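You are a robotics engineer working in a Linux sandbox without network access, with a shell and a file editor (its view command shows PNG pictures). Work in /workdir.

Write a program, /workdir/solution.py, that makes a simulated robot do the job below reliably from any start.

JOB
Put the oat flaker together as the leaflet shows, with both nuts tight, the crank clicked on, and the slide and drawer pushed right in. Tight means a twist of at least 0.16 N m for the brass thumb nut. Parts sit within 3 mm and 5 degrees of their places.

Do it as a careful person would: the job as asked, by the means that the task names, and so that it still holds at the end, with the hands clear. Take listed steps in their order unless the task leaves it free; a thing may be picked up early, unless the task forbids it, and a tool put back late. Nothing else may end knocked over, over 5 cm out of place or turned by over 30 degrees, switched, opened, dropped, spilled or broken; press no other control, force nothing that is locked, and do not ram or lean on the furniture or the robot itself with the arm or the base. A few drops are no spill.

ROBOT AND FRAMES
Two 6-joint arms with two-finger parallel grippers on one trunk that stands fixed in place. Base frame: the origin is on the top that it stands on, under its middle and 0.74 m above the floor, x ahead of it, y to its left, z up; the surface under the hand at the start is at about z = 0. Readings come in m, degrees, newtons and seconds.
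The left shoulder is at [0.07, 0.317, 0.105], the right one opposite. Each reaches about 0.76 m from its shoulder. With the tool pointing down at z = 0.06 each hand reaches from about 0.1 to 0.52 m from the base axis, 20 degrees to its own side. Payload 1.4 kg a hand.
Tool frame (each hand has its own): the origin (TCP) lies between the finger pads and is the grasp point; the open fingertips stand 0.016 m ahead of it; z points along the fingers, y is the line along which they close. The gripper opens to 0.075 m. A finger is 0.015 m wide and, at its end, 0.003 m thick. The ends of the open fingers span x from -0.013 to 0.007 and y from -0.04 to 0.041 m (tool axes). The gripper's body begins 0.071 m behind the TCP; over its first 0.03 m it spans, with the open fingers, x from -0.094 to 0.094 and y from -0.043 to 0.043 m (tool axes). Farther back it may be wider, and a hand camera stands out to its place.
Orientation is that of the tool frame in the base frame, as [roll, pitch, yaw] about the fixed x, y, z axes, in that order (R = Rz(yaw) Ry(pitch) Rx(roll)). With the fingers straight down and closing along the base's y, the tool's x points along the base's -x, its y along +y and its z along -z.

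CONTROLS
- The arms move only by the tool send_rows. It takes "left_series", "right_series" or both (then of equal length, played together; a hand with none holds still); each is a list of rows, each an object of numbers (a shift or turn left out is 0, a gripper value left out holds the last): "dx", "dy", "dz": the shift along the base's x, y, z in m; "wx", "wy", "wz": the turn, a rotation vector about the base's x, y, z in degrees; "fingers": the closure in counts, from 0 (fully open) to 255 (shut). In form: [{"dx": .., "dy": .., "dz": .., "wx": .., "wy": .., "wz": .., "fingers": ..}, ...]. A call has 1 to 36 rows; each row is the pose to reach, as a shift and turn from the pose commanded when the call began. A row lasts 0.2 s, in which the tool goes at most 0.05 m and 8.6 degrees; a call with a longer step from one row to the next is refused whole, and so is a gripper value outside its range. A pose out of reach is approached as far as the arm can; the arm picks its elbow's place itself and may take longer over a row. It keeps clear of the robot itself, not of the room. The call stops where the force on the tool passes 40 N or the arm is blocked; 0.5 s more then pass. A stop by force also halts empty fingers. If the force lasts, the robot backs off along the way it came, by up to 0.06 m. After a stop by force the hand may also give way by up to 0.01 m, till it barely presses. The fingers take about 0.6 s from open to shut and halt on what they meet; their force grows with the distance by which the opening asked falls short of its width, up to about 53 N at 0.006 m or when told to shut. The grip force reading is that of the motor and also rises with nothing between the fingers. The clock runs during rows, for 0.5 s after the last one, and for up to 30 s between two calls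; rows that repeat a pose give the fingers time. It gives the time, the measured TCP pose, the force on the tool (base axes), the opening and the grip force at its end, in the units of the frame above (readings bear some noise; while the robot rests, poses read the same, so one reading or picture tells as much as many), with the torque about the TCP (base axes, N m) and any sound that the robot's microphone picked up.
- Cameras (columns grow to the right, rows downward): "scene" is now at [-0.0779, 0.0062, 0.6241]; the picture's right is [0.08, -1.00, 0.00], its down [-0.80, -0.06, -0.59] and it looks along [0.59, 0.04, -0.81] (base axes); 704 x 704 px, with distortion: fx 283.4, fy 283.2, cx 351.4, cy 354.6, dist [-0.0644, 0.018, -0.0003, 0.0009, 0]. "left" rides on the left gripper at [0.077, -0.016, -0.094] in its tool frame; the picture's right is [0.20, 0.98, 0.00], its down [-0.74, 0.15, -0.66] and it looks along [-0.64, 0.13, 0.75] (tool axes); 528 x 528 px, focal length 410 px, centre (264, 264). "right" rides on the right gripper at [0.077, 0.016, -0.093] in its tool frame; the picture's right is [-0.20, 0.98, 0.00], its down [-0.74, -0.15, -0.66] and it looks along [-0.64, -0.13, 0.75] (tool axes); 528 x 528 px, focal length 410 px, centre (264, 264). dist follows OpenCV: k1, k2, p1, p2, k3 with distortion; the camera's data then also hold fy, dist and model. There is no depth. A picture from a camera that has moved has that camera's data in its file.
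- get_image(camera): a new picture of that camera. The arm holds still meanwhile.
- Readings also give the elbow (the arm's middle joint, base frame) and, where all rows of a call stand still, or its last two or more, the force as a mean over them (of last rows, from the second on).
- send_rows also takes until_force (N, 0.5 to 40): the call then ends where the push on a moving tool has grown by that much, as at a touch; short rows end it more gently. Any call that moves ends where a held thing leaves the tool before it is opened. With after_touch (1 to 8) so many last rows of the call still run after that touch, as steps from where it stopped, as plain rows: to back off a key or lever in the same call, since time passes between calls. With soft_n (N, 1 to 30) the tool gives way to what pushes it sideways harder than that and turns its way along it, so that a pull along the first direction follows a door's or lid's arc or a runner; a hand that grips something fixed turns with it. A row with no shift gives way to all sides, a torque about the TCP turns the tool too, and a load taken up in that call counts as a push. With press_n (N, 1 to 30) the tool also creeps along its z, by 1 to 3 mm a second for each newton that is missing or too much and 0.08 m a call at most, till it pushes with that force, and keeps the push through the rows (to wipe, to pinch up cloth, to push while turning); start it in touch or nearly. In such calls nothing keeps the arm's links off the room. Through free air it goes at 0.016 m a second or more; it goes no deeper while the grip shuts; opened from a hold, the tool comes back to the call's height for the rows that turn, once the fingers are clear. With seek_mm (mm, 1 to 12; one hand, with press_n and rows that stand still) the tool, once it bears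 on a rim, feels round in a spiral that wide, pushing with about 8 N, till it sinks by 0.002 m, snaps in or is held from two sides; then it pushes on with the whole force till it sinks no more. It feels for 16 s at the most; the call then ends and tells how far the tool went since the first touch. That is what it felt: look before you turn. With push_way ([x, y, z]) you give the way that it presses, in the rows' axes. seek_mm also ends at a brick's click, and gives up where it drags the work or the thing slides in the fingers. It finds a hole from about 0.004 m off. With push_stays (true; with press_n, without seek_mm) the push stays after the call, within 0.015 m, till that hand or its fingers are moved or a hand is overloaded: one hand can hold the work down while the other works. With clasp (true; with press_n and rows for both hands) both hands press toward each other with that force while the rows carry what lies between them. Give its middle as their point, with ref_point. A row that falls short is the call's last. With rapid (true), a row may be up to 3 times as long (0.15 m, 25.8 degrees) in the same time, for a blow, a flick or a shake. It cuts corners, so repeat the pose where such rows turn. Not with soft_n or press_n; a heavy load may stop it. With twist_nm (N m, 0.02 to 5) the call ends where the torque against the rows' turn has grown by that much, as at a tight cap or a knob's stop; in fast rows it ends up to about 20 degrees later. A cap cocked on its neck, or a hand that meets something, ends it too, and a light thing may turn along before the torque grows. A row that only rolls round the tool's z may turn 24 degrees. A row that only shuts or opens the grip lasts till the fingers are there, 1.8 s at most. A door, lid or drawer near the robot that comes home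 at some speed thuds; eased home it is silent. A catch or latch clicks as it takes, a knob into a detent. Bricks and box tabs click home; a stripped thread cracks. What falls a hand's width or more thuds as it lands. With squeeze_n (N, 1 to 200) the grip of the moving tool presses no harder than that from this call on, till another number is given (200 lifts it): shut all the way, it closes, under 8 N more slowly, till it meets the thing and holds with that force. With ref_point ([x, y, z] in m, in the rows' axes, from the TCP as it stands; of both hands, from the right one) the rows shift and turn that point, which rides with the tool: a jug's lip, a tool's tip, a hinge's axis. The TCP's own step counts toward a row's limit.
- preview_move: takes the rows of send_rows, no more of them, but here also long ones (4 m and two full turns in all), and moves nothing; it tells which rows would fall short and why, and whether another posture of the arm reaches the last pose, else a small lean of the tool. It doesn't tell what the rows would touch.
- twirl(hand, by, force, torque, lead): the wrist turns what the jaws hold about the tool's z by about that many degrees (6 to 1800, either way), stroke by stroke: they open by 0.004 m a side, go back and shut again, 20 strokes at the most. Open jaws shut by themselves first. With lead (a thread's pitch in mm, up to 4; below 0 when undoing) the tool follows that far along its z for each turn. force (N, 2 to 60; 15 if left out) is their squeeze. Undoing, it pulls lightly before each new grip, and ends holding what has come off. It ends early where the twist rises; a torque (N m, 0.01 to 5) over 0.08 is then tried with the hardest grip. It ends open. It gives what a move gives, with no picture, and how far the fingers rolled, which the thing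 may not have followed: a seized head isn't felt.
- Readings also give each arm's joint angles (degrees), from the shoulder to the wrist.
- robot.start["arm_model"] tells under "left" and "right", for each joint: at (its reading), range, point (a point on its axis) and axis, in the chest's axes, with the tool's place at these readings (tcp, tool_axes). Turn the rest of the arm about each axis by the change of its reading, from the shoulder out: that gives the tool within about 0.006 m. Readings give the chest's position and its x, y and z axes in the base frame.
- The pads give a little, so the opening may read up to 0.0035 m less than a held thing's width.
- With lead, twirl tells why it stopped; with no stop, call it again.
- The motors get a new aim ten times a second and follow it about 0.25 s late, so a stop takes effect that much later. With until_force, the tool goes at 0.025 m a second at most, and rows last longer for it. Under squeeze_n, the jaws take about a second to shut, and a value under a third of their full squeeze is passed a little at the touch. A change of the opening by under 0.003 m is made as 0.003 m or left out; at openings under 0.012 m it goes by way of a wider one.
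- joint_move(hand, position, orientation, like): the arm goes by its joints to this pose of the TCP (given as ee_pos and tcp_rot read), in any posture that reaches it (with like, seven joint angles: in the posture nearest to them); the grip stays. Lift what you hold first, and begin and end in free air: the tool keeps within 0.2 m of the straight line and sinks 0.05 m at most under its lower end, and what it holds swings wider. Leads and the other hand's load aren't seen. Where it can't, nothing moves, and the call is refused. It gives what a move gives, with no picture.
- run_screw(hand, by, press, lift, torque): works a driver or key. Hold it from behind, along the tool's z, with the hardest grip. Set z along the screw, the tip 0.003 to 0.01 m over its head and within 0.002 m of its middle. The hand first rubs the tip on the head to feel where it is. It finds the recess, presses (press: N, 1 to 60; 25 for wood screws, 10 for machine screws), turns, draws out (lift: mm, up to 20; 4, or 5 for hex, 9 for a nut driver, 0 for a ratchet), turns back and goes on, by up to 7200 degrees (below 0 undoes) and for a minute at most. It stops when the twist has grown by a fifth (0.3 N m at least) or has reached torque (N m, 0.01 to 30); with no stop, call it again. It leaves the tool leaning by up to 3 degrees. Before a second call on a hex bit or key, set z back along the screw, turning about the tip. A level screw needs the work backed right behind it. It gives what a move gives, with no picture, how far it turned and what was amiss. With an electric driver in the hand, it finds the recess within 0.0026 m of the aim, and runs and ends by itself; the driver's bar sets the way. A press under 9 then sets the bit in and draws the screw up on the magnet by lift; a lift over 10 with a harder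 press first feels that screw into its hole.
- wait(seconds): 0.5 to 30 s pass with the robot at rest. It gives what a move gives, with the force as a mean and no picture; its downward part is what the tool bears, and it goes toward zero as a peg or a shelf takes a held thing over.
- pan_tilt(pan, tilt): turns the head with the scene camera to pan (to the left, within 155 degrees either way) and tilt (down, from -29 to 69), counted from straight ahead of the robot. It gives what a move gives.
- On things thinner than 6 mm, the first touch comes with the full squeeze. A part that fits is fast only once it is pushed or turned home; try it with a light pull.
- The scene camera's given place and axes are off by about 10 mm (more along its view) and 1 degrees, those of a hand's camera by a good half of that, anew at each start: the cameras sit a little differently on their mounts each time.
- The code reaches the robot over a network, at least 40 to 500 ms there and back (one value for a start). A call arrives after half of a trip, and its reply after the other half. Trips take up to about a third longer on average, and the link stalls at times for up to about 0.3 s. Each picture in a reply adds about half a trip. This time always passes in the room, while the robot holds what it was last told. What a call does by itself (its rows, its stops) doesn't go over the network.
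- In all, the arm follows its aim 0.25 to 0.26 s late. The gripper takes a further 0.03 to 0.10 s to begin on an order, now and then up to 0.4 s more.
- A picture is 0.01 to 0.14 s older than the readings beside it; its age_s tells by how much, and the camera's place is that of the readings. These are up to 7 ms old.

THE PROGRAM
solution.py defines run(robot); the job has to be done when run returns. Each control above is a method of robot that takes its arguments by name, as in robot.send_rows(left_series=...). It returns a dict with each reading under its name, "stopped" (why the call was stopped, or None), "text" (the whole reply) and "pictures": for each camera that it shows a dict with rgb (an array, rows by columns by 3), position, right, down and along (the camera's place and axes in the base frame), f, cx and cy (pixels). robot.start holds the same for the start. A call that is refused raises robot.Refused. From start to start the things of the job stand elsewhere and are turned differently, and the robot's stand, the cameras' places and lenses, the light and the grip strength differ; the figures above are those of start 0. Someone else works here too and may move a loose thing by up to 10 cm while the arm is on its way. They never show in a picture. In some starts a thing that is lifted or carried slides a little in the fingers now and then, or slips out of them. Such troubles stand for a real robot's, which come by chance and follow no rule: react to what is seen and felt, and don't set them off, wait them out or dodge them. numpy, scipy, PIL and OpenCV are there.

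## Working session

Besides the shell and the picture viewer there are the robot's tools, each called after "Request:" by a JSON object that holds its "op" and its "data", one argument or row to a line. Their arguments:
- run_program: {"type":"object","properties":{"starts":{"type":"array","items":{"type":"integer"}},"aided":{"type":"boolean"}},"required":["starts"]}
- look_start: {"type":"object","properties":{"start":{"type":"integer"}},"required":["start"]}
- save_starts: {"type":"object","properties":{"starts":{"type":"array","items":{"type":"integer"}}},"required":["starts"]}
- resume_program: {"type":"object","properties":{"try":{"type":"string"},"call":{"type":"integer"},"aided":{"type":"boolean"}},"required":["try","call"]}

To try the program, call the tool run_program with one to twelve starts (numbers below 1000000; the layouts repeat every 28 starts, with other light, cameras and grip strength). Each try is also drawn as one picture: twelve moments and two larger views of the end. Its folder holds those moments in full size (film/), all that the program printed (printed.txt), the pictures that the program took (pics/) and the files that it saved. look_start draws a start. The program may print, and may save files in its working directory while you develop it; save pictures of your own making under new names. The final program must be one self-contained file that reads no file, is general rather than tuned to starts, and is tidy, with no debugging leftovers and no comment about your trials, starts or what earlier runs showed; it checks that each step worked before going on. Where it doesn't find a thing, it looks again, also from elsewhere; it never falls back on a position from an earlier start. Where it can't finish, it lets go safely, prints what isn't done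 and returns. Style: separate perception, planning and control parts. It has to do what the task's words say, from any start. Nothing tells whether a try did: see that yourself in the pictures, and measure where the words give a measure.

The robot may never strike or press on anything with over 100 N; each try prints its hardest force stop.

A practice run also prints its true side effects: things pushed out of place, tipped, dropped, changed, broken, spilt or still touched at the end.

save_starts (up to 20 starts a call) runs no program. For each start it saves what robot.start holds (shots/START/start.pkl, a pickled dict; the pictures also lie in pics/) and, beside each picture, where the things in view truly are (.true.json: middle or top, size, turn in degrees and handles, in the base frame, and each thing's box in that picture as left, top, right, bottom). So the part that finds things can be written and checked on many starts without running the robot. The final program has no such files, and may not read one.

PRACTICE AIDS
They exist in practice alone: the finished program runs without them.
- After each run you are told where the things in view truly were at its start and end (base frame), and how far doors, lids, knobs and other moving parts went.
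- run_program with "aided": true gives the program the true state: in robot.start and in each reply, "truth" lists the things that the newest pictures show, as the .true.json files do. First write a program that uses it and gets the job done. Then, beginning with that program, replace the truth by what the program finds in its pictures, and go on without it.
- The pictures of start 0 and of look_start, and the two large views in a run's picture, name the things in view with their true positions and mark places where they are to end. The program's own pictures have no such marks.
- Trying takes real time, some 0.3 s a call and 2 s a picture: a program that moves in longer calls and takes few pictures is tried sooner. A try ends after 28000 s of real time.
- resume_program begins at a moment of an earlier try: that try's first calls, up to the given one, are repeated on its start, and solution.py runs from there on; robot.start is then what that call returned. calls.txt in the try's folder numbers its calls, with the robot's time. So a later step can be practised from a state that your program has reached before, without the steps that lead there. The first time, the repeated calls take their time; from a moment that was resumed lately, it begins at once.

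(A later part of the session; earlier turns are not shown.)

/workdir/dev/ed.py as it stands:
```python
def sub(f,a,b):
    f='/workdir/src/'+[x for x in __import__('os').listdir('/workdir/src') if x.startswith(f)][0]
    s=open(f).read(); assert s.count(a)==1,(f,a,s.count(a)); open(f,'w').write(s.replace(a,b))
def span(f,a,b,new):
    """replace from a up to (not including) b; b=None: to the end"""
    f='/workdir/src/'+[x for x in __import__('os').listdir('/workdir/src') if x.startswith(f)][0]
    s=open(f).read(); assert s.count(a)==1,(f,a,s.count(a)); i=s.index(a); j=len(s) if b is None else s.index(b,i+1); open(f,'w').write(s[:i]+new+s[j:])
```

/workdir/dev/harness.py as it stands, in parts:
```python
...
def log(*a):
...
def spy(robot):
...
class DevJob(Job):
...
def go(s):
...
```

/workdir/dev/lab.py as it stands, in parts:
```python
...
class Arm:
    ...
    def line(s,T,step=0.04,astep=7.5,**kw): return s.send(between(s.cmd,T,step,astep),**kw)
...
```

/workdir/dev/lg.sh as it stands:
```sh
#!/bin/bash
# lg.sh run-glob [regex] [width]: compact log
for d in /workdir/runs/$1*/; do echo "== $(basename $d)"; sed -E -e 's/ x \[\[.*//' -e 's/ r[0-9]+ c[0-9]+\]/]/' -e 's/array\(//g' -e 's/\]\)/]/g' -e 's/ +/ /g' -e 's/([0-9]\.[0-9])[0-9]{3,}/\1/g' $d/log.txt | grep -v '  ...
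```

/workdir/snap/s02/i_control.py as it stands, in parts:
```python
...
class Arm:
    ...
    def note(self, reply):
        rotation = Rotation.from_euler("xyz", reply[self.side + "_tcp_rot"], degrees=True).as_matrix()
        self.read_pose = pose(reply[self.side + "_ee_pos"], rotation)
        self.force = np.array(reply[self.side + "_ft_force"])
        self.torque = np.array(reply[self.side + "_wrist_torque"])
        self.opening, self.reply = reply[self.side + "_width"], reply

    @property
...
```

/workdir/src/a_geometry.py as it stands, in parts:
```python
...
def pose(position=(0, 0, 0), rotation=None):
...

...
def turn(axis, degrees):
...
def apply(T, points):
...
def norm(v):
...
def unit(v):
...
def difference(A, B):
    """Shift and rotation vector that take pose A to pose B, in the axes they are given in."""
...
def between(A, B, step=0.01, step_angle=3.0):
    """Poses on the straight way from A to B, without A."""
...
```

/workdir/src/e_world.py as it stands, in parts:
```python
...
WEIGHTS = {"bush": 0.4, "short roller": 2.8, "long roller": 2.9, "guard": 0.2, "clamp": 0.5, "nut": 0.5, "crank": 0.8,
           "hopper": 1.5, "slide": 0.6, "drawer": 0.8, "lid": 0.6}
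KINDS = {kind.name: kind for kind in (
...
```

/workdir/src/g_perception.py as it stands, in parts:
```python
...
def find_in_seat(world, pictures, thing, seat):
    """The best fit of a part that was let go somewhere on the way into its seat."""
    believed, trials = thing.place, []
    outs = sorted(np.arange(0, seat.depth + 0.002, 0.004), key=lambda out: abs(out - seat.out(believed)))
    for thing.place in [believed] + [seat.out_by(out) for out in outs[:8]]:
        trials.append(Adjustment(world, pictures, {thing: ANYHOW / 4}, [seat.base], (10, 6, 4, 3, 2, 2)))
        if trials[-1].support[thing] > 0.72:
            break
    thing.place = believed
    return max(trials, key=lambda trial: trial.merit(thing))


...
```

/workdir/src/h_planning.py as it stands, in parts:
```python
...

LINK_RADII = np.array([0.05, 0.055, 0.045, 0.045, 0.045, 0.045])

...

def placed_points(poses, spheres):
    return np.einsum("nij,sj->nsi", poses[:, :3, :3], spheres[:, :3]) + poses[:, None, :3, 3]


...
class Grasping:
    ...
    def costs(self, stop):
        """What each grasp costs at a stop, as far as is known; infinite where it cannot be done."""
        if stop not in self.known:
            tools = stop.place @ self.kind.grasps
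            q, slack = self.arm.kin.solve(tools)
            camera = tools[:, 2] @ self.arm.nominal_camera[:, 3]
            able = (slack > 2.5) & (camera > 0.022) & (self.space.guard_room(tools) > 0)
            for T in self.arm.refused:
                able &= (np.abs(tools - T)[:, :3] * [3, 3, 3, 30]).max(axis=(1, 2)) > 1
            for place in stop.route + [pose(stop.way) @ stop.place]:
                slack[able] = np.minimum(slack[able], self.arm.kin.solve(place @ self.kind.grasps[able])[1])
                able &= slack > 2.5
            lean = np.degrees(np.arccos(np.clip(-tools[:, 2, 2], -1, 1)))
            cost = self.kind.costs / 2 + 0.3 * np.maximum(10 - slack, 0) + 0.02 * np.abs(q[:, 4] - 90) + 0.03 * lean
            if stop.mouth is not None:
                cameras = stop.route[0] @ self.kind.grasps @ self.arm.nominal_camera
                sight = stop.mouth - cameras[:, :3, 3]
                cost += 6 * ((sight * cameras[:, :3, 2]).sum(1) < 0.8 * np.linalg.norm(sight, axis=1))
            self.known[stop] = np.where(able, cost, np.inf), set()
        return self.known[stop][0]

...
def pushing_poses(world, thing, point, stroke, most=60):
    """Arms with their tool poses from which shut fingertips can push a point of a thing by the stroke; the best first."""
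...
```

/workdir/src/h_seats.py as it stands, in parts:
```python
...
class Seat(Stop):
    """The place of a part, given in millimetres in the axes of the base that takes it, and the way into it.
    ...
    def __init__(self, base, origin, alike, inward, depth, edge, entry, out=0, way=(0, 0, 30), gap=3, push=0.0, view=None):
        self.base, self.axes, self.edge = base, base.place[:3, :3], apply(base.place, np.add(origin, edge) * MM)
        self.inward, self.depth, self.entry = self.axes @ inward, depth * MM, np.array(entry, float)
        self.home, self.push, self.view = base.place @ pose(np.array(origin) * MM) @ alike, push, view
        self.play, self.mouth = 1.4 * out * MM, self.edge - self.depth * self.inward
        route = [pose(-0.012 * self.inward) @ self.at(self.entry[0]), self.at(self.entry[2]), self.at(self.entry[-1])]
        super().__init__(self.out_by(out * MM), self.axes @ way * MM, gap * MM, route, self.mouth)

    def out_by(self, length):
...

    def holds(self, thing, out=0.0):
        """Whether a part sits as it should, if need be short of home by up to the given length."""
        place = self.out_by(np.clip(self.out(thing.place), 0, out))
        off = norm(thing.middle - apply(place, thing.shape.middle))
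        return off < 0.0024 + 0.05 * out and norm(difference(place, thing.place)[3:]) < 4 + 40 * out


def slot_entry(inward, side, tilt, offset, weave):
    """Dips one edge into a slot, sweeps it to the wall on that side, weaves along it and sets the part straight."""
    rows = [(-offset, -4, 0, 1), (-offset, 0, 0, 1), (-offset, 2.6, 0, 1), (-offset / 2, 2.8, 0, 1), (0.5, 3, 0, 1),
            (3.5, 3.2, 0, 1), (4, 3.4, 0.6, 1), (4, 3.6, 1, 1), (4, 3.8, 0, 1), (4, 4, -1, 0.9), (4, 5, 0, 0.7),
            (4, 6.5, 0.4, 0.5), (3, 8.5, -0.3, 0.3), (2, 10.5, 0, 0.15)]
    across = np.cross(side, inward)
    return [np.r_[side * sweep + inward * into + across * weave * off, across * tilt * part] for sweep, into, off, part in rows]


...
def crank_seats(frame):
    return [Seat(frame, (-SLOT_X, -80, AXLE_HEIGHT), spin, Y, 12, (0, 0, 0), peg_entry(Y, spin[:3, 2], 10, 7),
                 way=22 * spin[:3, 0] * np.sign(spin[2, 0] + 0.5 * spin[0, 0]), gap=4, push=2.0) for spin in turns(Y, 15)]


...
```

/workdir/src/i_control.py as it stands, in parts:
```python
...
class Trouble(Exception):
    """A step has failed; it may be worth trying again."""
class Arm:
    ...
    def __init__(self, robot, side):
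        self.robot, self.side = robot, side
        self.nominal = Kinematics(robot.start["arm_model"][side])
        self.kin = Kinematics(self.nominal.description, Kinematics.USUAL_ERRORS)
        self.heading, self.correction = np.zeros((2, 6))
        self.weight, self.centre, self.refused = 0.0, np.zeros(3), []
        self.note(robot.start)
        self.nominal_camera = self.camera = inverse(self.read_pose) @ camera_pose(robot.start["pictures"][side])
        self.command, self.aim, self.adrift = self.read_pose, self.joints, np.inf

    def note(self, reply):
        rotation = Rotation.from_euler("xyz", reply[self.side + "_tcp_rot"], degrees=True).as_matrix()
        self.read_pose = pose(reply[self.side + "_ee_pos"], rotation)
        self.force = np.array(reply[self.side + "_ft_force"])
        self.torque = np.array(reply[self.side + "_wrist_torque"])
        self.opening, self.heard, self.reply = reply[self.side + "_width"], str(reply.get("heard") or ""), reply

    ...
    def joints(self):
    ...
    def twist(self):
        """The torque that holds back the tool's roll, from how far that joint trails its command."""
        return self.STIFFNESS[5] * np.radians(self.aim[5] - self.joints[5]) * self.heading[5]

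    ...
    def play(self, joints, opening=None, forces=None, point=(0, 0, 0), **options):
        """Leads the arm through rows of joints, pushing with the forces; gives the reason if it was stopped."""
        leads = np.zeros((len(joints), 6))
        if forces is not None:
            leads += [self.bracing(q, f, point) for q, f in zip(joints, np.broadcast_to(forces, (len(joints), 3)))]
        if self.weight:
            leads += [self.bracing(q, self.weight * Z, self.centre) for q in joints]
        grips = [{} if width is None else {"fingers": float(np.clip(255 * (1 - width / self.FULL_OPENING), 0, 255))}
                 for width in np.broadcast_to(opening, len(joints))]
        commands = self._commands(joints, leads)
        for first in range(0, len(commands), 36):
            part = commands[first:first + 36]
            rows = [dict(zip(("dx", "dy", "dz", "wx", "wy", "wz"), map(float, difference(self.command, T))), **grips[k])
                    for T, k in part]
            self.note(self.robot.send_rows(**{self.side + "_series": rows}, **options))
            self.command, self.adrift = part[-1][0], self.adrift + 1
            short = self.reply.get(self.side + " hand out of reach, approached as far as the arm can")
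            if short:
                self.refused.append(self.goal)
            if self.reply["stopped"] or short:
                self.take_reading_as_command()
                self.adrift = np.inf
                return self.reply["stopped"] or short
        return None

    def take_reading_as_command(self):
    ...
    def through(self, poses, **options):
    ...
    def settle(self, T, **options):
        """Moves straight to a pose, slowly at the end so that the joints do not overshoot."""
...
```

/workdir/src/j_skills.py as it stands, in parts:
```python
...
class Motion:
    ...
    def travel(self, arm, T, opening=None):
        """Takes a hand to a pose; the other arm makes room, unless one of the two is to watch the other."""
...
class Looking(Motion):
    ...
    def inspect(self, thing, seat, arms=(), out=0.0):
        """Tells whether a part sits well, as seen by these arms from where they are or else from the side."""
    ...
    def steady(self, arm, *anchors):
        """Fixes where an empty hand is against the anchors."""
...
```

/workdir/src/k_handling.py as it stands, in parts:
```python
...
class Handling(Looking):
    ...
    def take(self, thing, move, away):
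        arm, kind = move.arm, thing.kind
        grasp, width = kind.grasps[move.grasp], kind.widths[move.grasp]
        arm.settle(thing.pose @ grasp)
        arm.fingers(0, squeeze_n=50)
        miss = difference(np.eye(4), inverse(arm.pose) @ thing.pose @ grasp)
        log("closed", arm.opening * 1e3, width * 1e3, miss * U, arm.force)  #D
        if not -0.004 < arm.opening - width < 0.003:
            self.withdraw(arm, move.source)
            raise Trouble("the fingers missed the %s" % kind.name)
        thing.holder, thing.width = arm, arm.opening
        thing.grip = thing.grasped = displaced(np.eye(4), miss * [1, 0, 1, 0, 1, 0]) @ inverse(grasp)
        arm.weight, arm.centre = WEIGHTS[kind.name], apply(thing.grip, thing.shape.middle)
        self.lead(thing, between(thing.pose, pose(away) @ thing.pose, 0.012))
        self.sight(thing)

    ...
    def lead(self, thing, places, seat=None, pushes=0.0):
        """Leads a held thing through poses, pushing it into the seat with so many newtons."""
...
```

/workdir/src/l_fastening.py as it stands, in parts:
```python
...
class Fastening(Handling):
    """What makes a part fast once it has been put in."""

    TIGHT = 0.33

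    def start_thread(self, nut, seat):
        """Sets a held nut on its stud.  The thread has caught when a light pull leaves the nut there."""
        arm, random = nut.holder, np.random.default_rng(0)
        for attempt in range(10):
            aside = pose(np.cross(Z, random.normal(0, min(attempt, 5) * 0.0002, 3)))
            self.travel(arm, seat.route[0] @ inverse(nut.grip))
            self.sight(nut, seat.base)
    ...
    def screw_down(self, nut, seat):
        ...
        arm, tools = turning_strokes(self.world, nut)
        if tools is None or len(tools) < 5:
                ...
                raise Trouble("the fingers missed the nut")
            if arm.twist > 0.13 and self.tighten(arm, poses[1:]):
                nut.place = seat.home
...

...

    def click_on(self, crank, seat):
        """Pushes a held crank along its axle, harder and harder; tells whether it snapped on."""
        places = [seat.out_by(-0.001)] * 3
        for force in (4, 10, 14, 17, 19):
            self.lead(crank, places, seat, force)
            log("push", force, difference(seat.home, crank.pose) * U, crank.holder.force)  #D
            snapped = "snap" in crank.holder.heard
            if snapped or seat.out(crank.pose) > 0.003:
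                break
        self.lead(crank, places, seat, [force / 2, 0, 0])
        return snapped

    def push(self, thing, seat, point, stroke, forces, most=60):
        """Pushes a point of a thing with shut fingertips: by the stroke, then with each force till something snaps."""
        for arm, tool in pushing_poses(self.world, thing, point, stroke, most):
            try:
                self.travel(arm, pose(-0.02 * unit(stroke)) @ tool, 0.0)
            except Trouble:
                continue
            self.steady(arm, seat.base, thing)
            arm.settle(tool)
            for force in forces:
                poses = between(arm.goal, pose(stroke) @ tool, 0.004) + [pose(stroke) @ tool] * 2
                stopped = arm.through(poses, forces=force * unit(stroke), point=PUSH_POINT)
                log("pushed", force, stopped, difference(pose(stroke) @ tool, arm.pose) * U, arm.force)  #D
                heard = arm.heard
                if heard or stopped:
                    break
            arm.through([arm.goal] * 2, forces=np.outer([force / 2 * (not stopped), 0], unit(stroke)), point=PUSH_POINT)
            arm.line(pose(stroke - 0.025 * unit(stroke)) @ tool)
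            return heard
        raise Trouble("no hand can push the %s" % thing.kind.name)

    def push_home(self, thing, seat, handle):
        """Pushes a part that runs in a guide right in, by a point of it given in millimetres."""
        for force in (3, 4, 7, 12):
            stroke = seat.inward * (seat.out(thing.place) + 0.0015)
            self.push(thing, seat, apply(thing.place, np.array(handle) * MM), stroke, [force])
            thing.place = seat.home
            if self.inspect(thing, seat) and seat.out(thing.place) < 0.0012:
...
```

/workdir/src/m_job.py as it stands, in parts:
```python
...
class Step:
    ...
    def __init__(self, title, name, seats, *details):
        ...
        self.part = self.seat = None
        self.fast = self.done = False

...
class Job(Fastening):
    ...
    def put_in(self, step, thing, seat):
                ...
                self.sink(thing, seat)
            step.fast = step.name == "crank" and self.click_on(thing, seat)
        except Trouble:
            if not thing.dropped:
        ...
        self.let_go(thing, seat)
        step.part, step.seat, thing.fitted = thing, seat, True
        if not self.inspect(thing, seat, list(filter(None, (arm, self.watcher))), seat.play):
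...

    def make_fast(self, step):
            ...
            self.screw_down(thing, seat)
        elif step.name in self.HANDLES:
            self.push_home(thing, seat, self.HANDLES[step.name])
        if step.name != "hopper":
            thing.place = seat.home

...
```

```bash
cd /workdir; dev/lg.sh 025 'stroke|tighten' 90 | awk '/tighten/{printf "T%s/%s ",$4,$5; next} /strokes/{print; next} {printf "%s ",$4}' | cut -c1-1500; echo; dev/lg.sh 025 'stroke ' 120 | sed -n '2,6p;40,44p'
```

```text
 [374 795s] strokes right 15 -0.9
0.02 0.04 0.06 0.05 0.12 0.03 0.12 0.10 0.08 0.06 0.11 0.07 0.12 0.11 0.11 0.09 0.10 0.15 T0.08/0.07 T0.05/0.08 T0.19/0.02 T0.14/0.05 T0.10/0.03 T0.09/0.08 T0.13/0.04 T0.14/0.01 T0.16/0.06 T0.18/0.07 T0.16/0.07 T0.12/0.07 T0.17/0.06 T0.17/0.05 T0.13/0.06 T0.12/0.05 0.16 T0.08/0.13 T0.08/0.07 T0.13/0.02 T0.05/0.05 T0.14/0.1 T0.11/0.07 T0.14/0.08 T0.09/0.03 T0.14/0.06 T0.17/0.03 T0.13/0.02 T0.14/0.06 T0.10/0.05 T0.13/0.04 T0.12/0.05 T0.17/0.08 0.10 0.30 T0.34/0.3 

[378 806s] stroke 0.02 23.0 [ 0.65 0.68 -0.34 0.35 0.1 0.05]
[381 816s] stroke 0.04 22.7 [-0.05 0.66 0.35 0.26 -0.19 0.28]
[384 826s] stroke 0.06 22.4 [ 1.05 -0.62 -0.21 -0.04 -0.2 0.18]
[387 836s] stroke 0.05 22.4 [ 0.56 0.26 -0.41 -0.04 -0.2 0.28]
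[390 846s] stroke 0.12 22.4 [ 0.67 -0.62 -0.27 -0.23 -0.1 0.61]
```

```bash
cd /workdir; dev/lg.sh 025 'stroke ' 120 | sed -n '7,30p' | cut -d' ' -f4-; grep -n "anchor\|adrift" src/*.py | cut -c1-120
```

```text
0.03 22.4 [ 0.74 -0.53 -0.49 0.26 -0.1 0. ]
0.12 22.4 [ 0.57 -0.44 -2.24 -0.14 0.09 0.56]
0.10 22.4 [ 0.34 0.25 1.11 0.37 -0.28 0.55]
0.08 22.4 [ 0.75 -0.53 0.75 -0.03 -0.19 0.38]
0.06 22.4 [ 0.25 -0.65 -0.04 0.16 -0.1 0.2 ]
0.11 22.4 [ 0.75 -0.64 -0.52 -0.03 -0.1 0.51]
0.07 22.4 [ 0.16 -1.25 -1.78 -0.14 0.09 0.26]
0.12 22.4 [ 0.64 -0.64 0.79 0.27 -0.09 0.5 ]
0.11 22.4 [ 1.04 -2.03 -0.27 0.17 0. 0.23]
0.11 22.4 [ 0.05 -1.07 -0.87 -0.13 -0.2 0.58]
0.09 22.4 [ 0.95 -1.14 -0.25 0.06 0.1 0.26]
0.10 22.4 [ 0.65 -0.65 0.84 0.17 -0.09 0.4 ]
0.15 22.4 [ 1.04 -1.34 0.66 0.27 0.01 0.53]
0.16 22.4 [ 0.85 -1.05 0.38 0.27 0.11 0.65]
0.10 22.4 [ 1.15 -1.33 1.3 0.06 0.1 0.26]
0.30 22.4 [ 0.57 -1.77 -1.86 -0.21 0.11 1.46]
src/g_perception.py:30:    if it is held.  The anchors are taken as they are.  The search for the things begins at the g
src/g_perception.py:33:    def __init__(self, world, pictures, free, anchors=(), reaches=(16, 6, 4, 3, 2, 2), steps=0.0,
src/g_perception.py:34:        self.free, self.things = list(free), list(free) + list(anchors)
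src/g_perception.py:81:def align(world, picture, *anchors):
src/g_perception.py:83:    arm, base = picture.arm, anchors[0]
src/g_perception.py:84:    fits = [Adjustment(world, [picture], {}, anchors, (20, 8, 4, 3, 2, 2))]
src/g_perception.py:90:            fits.append(Adjustment(world, [picture], {}, anchors, (8, 6, 4, 3, 2, 2)))
src/g_perception.py:150:def find_in_hand(world, pictures, thing, anchors=()):
src/g_perception.py:154:    unmoved = Adjustment(world, pictures, {thing: AS_GRASPED}, anchors)
src/g_perception.py:155:    fits = [Adjustment(world, pictures, {thing: spreads}, anchors, (24, 12, 8, 6, 4, 3, 2, 2))]
src/g_perception.py:157:        fits += [Adjustment(world, pictures, {thing: spreads}, anchors, (12, 8, 6, 4, 3, 2, 2), 
src/i_control.py:26:        self.command, self.aim, self.adrift = self.read_pose, self.joints, np.inf
src/i_control.py:96:            self.command, self.adrift = part[-1][0], self.adrift + 1
src/i_control.py:102:                self.adrift = np.inf
src/i_control.py:110:    def anchor(self):
src/i_control.py:112:        if self.adrift < 8:
src/i_control.py:118:            self.adrift = 0
src/j_skills.py:43:        arm.anchor()
src/j_skills.py:190:    def sight(self, thing, *anchors):
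src/j_skills.py:191:        """Fixes where a held thing is in the hand, and where the hand is against the anchors."""
src/j_skills.py:193:        seen = find_in_hand(self.world, pictures, thing, anchors)
src/j_skills.py:236:    def steady(self, arm, *anchors):
src/j_skills.py:237:        """Fixes where an empty hand is against the anchors."""
src/j_skills.py:238:        seen = align(self.world, self.cameras.of_hand(arm), *anchors)
```

```bash
cd /workdir; python - <<'EOF'
exec(open('/workdir/dev/ed.py').read())
span('h_p','LINK_RADII = ','def placed_points','''LINK_RADII = np.array([0.05, 0.06, 0.058, 0.056, 0.054, 0.054, 0.054, 0.054, 0.05, 0.045])


def link_points(links):
    shoulder, elbow, pitch, wrist = links.transpose(1, 0, 2)
    forearm = [elbow + part * (pitch - elbow) for part in np.linspace(0, 1, 7)]
    return np.stack([(shoulder + elbow) / 2, *forearm, (pitch + wrist) / 2, wrist], 1)


''')
sub('h_p','''            if stop.mouth is not None:''','''            cost += 20 * max(0.0, norm((stop.place - self.arm.kin.mount)[:2, 3]) - 0.42)
            if stop.mouth is not None:''')
sub('e_w','"hopper": 1.5, "slide": 0.6, "drawer": 0.8, "lid": 0.6}','"hopper": 2.2, "slide": 0.6, "drawer": 0.95, "lid": 1.2}')
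sub('i_c','''        """The torque that holds back the tool's roll, from how far that joint trails its command."""
        return self.STIFFNESS[5] * np.radians(self.aim[5] - self.joints[5]) * self.heading[5]''','''        """The torque that holds back the tool's roll: the mean of its reading and of what the joint's lag tells."""
        lag = np.radians(self.aim[5] - self.joints[5]) * self.heading[5]
        return (self.STIFFNESS[5] * lag + abs(self.torque @ self.read_pose[:3, 2])) / 2''')
sub('i_c','''        self.opening, self.heard, self.reply = reply[self.side + "_width"], str(reply.get("heard") or ""), reply''','''        self.opening, self.reply = reply[self.side + "_width"], reply
        self.snapped |= "snap" in str(reply.get("heard"))''')
sub('i_c','self.weight, self.centre, self.refused = 0.0, np.zeros(3), []','self.weight, self.centre, self.refused, self.snapped = 0.0, np.zeros(3), [], False')
sub('i_c','''            short = self.reply.get(self.side + " hand out of reach, approached as far as the arm can")
            if short:
                self.refused.append(self.goal)
            if self.reply["stopped"] or short:
                self.take_reading_as_command()
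                self.adrift = np.inf
                return self.reply["stopped"] or short''','''            hindrance = next((key for key in self.reply if "out of reach" in key or "leant on" in key), None)
            if hindrance:
                self.refused.append(self.goal)
            if self.reply["stopped"] or hindrance:
                self.take_reading_as_command()
                self.adrift = np.inf
                return self.reply["stopped"] or hindrance''')
sub('l_f','TIGHT = 0.33','TIGHT = 0.36')
sub('l_f','arm.twist > 0.13 and','arm.twist > 0.15 and')
span('l_f','    def click_on','    def push_home','''    def click_on(self, crank, seat):
        """Pushes a held crank along its axle, harder and harder, till it snaps on."""
        places = [seat.out_by(-0.001)] * 3
        for force in (4, 10, 14, 17, 19):
            self.lead(crank, places, seat, force)
            log("push", force, difference(seat.home, crank.pose) * U, crank.holder.force)  #D
            if crank.holder.snapped or seat.out(crank.pose) > 0.004:
                break
        self.lead(crank, places, seat, [force / 2, 0, 0])

    def push(self, thing, seat, point, stroke, forces, most=60):
        """Pushes a point of a thing with shut fingertips: by the stroke, then with each force; tells if it snapped."""
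        for arm, tool in pushing_poses(self.world, thing, point, stroke, most):
            try:
                self.travel(arm, pose(-0.02 * unit(stroke)) @ tool, 0.0)
            except Trouble:
                continue
            self.steady(arm, seat.base, thing)
            arm.snapped = False
            arm.settle(tool)
            for force in forces:
                poses = between(arm.goal, pose(stroke) @ tool, 0.004) + [pose(stroke) @ tool] * 2
                stopped = arm.through(poses, forces=force * unit(stroke), point=PUSH_POINT)
                log("pushed", force, stopped, difference(pose(stroke) @ tool, arm.pose) * U, arm.force)  #D
                if arm.snapped or stopped:
                    break
            arm.through([arm.goal] * 2, forces=np.outer([force / 2 * (not stopped), 0], unit(stroke)), point=PUSH_POINT)
            arm.line(pose(stroke - 0.025 * unit(stroke)) @ tool)
            return arm.snapped
        raise Trouble("no hand can push the %s" % thing.kind.name)

    def press_on(self, crank, seat):
        """Pushes the hub of a crank that hangs on its axle till it snaps, or is seen to be right on."""
        hub = apply(crank.place, [0, -0.0197, 0])
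        snapped = self.push(crank, seat, hub, 0.002 * seat.inward, (8, 14, 20, 26, 32, 36), 35)
        if not self.inspect(crank, seat) or not snapped and seat.out(crank.place) > 0.001:
            raise Trouble("the crank does not click on")

''')
sub('k_h','thing.holder, thing.width = arm, arm.opening','thing.holder, thing.width, arm.snapped = arm, arm.opening, False')
# seats
span('h_s','    def holds(self','def slot_entry','''    def resting(self, place):
        """The pose at home that is nearest to the given one."""
        return self.home

    def guesses(self, believed):
        """Poses in which a part may have come to rest that was let go in the given one."""
        outs = sorted(np.arange(0, self.depth + 0.002, 0.004), key=lambda out: abs(out - self.out(believed)))
        return [believed] + [self.out_by(out) for out in outs[:8]]

    def holds(self, thing, out=0.0):
        """Whether a part sits as it should, if need be short of home by up to the given length."""
        place = pose(-np.clip(self.out(thing.place), 0, out) * self.inward) @ self.resting(thing.place)
        off = norm(thing.middle - apply(place, thing.shape.middle))
        return off < 0.0024 + 0.05 * out and norm(difference(place, thing.place)[3:]) < 4 + 40 * out


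class Axle(Seat):
    """The crank's seat, in which it swings down by itself."""

    def swung(self, angle):
        return pose(self.edge) @ pose(rotation=self.axes) @ turn(Y, angle)

    def swing(self, place):
        return np.degrees(np.arctan2(*(self.axes.T @ place[:3, 2])[[0, 2]]))

    def resting(self, place):
        return self.swung(self.swing(place))

    def guesses(self, believed):
        return [self.swung(angle) for angle in sorted(range(-48, 49, 6), key=abs)] + [believed]


''')
sub('h_s','[Seat(frame, (-SLOT_X, -80, AXLE_HEIGHT)','[Axle(frame, (-SLOT_X, -80, AXLE_HEIGHT)')
sub('h_s','self.play, self.mouth = 1.4 * out * MM,','self.play, self.mouth = max(1.4 * out, 2 * push) * MM,')
sub('g_p','''    outs = sorted(np.arange(0, seat.depth + 0.002, 0.004), key=lambda out: abs(out - seat.out(believed)))
    for thing.place in [believed] + [seat.out_by(out) for out in outs[:8]]:''','''    for thing.place in seat.guesses(believed):''')
sub('m_j','''            step.fast = step.name == "crank" and self.click_on(thing, seat)
''','''            if step.name == "crank":
                self.click_on(thing, seat)
''')
sub('m_j','step.part, step.seat, thing.fitted = thing, seat, True','step.part, step.seat, step.snapped, thing.fitted = thing, seat, arm.snapped, True')
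sub('m_j','self.fast = self.done = False','self.snapped = self.done = False')
sub('m_j','''        elif step.name in self.HANDLES:
            self.push_home(thing, seat, self.HANDLES[step.name])
        if step.name != "hopper":
            thing.place = seat.home''','''        elif step.name == "crank" and not step.snapped:
            self.press_on(thing, seat)
        elif step.name in self.HANDLES:
            self.push_home(thing, seat, self.HANDLES[step.name])
        if step.name != "hopper":
            thing.place = seat.resting(thing.place)''')
EOF
timeout 560 python dev/feas.py all
```

```text
0 y+0.04 bu:ll bu:l bu:l bu:l sh:l lo:l gu:l gu:l cl:l cl:l nu:l nu:r cr:? ho:l sl:rl dr:rr li:r 4s
1 y+0.07 bu:l bu:l bu:XX bu:r sh:l lo:l gu:l gu:l cl:l cl:? nu:l nu:l cr:r ho:r sl:rl dr:rr li:r 4s
2 y-0.04 bu:l bu:lr bu:l bu:l sh:l lo:l gu:r gu:r cl:l cl:l nu:l nu:r cr:? ho:rl sl:r dr:rl li:r 4s
3 y+0.00 bu:l bu:r bu:l bu:l sh:l lo:l gu:l gu:l cl:l cl:l nu:l nu:r cr:? ho:r sl:rl dr:r li:r 4s
4 y+0.11 bu:ll bu:l bu:l bu:l sh:l lo:l gu:l gu:l cl:l cl:l nu:l nu:l cr:? ho:rr sl:rl dr:r li:r 3s
5 y-0.00 bu:l bu:r bu:l bu:lr sh:l lo:l gu:l gu:l cl:r cl:l nu:l nu:r cr:? ho:rl sl:r dr:rr li:r 4s
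6 y+0.01 bu:l bu:r bu:l bu:l sh:XX lo:l gu:l gu:l cl:l cl:? nu:l nu:r cr:r ho:r sl:rl dr:rr li:r 5s
7 y-0.10 bu:r bu:rr bu:r bu:r sh:l lo:l gu:l gu:l cl:r cl:lr nu:r nu:r cr:? ho:r sl:r dr:r li:r 3s
8 y-0.00 bu:ll bu:r bu:l bu:l sh:l lo:l gu:l gu:l cl:l cl:? nu:r nu:r cr:r ho:r sl:r dr:r li:r 3s
9 y+0.09 bu:rl bu:l bu:ll bu:? sh:l lo:l gu:l gu:l cl:l cl:l nu:l nu:l cr:l ho:ll sl:rl dr:rl li:r 5s
10 y-0.00 bu:XX bu:r bu:l bu:l sh:l lo:l gu:l gu:l cl:l cl:? nu:l nu:r cr:r ho:r sl:r dr:rr li:r 4s
11 y-0.09 bu:rr bu:r bu:l bu:lr sh:l lo:l gu:l gu:l cl:l cl:lr nu:r nu:r cr:? ho:r sl:rr dr:r li:r 4s
12 y-0.10 bu:r bu:r bu:r bu:r sh:l lo:l gu:l gu:l cl:lr cl:lr nu:r nu:? cr:r ho:r sl:rr dr:r li:r 3s
13 y-0.11 bu:rr bu:r bu:l bu:lr sh:l lo:l gu:r gu:l cl:l cl:lr nu:r nu:r cr:? ho:r sl:rr dr:r li:r 5s
14 y+0.01 bu:l bu:r bu:l bu:l sh:l lo:l gu:l gu:l cl:l cl:l nu:l nu:r cr:? ho:r sl:r dr:rr li:r 3s
15 y-0.00 bu:rl bu:lr bu:r bu:? sh:l lo:l gu:l gu:l cl:l cl:? nu:l nu:r cr:r ho:r sl:r dr:rr li:r 4s
16 y+0.01 bu:ll bu:lr bu:r bu:l sh:l lo:l gu:l gu:l cl:l cl:? nu:l nu:r cr:r ho:r sl:r dr:rr li:r 4s
17 y+0.01 bu:l bu:lr bu:l bu:l sh:l lo:l gu:l gu:l cl:l cl:l nu:l nu:r cr:? ho:rl sl:rl dr:r li:r 3s
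18 y-0.10 bu:lr bu:lr bu:l bu:lr sh:l lo:l gu:r gu:r cl:l cl:l nu:r nu:r cr:? ho:r sl:rr dr:r li:r 4s
19 y+0.00 bu:l bu:r bu:l bu:? sh:l lo:l gu:l gu:l cl:XX cl:l nu:l nu:r cr:r ho:r sl:rl dr:r li:r 3s
20 y-0.06 bu:r bu:r bu:ll bu:r sh:l lo:l gu:l gu:l cl:l cl:l nu:r nu:r cr:? ho:r sl:r dr:r li:r 3s
21 y-0.00 bu:rl bu:r bu:l bu:? sh:l lo:l gu:l gu:l cl:l cl:l nu:l nu:r cr:r ho:r sl:rl dr:rr li:r 3s
22 y+0.00 bu:l bu:r bu:l bu:l sh:l lo:l gu:l gu:l cl:l cl:? nu:l nu:r cr:r ho:r sl:rl dr:rr li:r 3s
23 y+0.05 bu:l bu:l bu:? bu:? sh:l lo:l gu:l gu:l cl:? cl:? nu:l nu:r cr:r ho:r sl:rl dr:r li:r 3s
24 y+0.11 bu:ll bu:l bu:l bu:ll sh:l lo:l gu:l gu:l cl:l cl:? nu:l nu:l cr:r ho:ll sl:rl dr:l li:r 4s
25 y+0.05 bu:ll bu:r bu:l bu:? sh:l lo:l gu:l gu:l cl:l cl:l nu:l nu:r cr:r ho:rl sl:rl dr:rr li:r 5s
26 y+0.01 bu:l bu:rr bu:r bu:l sh:l lo:l gu:l gu:l cl:r cl:l nu:l nu:r cr:? ho:r sl:r dr:rr li:r 4s
27 y-0.09 bu:r bu:lr bu:l bu:lr sh:l lo:l gu:l gu:l cl:l cl:lr nu:r nu:r cr:? ho:r sl:rr dr:r li:r 3s
```

```bash
cd /workdir; cat > dev/exp1.py <<'EOF'
exec(open('/workdir/dev/harness.py').read())
def run(robot):
    go(DevJob(spy(robot)))
    import resource; log('mem',resource.getrusage(resource.RUSAGE_SELF).ru_maxrss//1024)
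EOF
df -h /workdir | tail -1; du -sh runs; free -m
```

```text
/dev/vda        252G  2.1G   80G   3% /
483M	runs
               total        used        free      shared  buff/cache   available
Mem:            3984         340        3487          13         377        3644
Swap:              0           0           0
```

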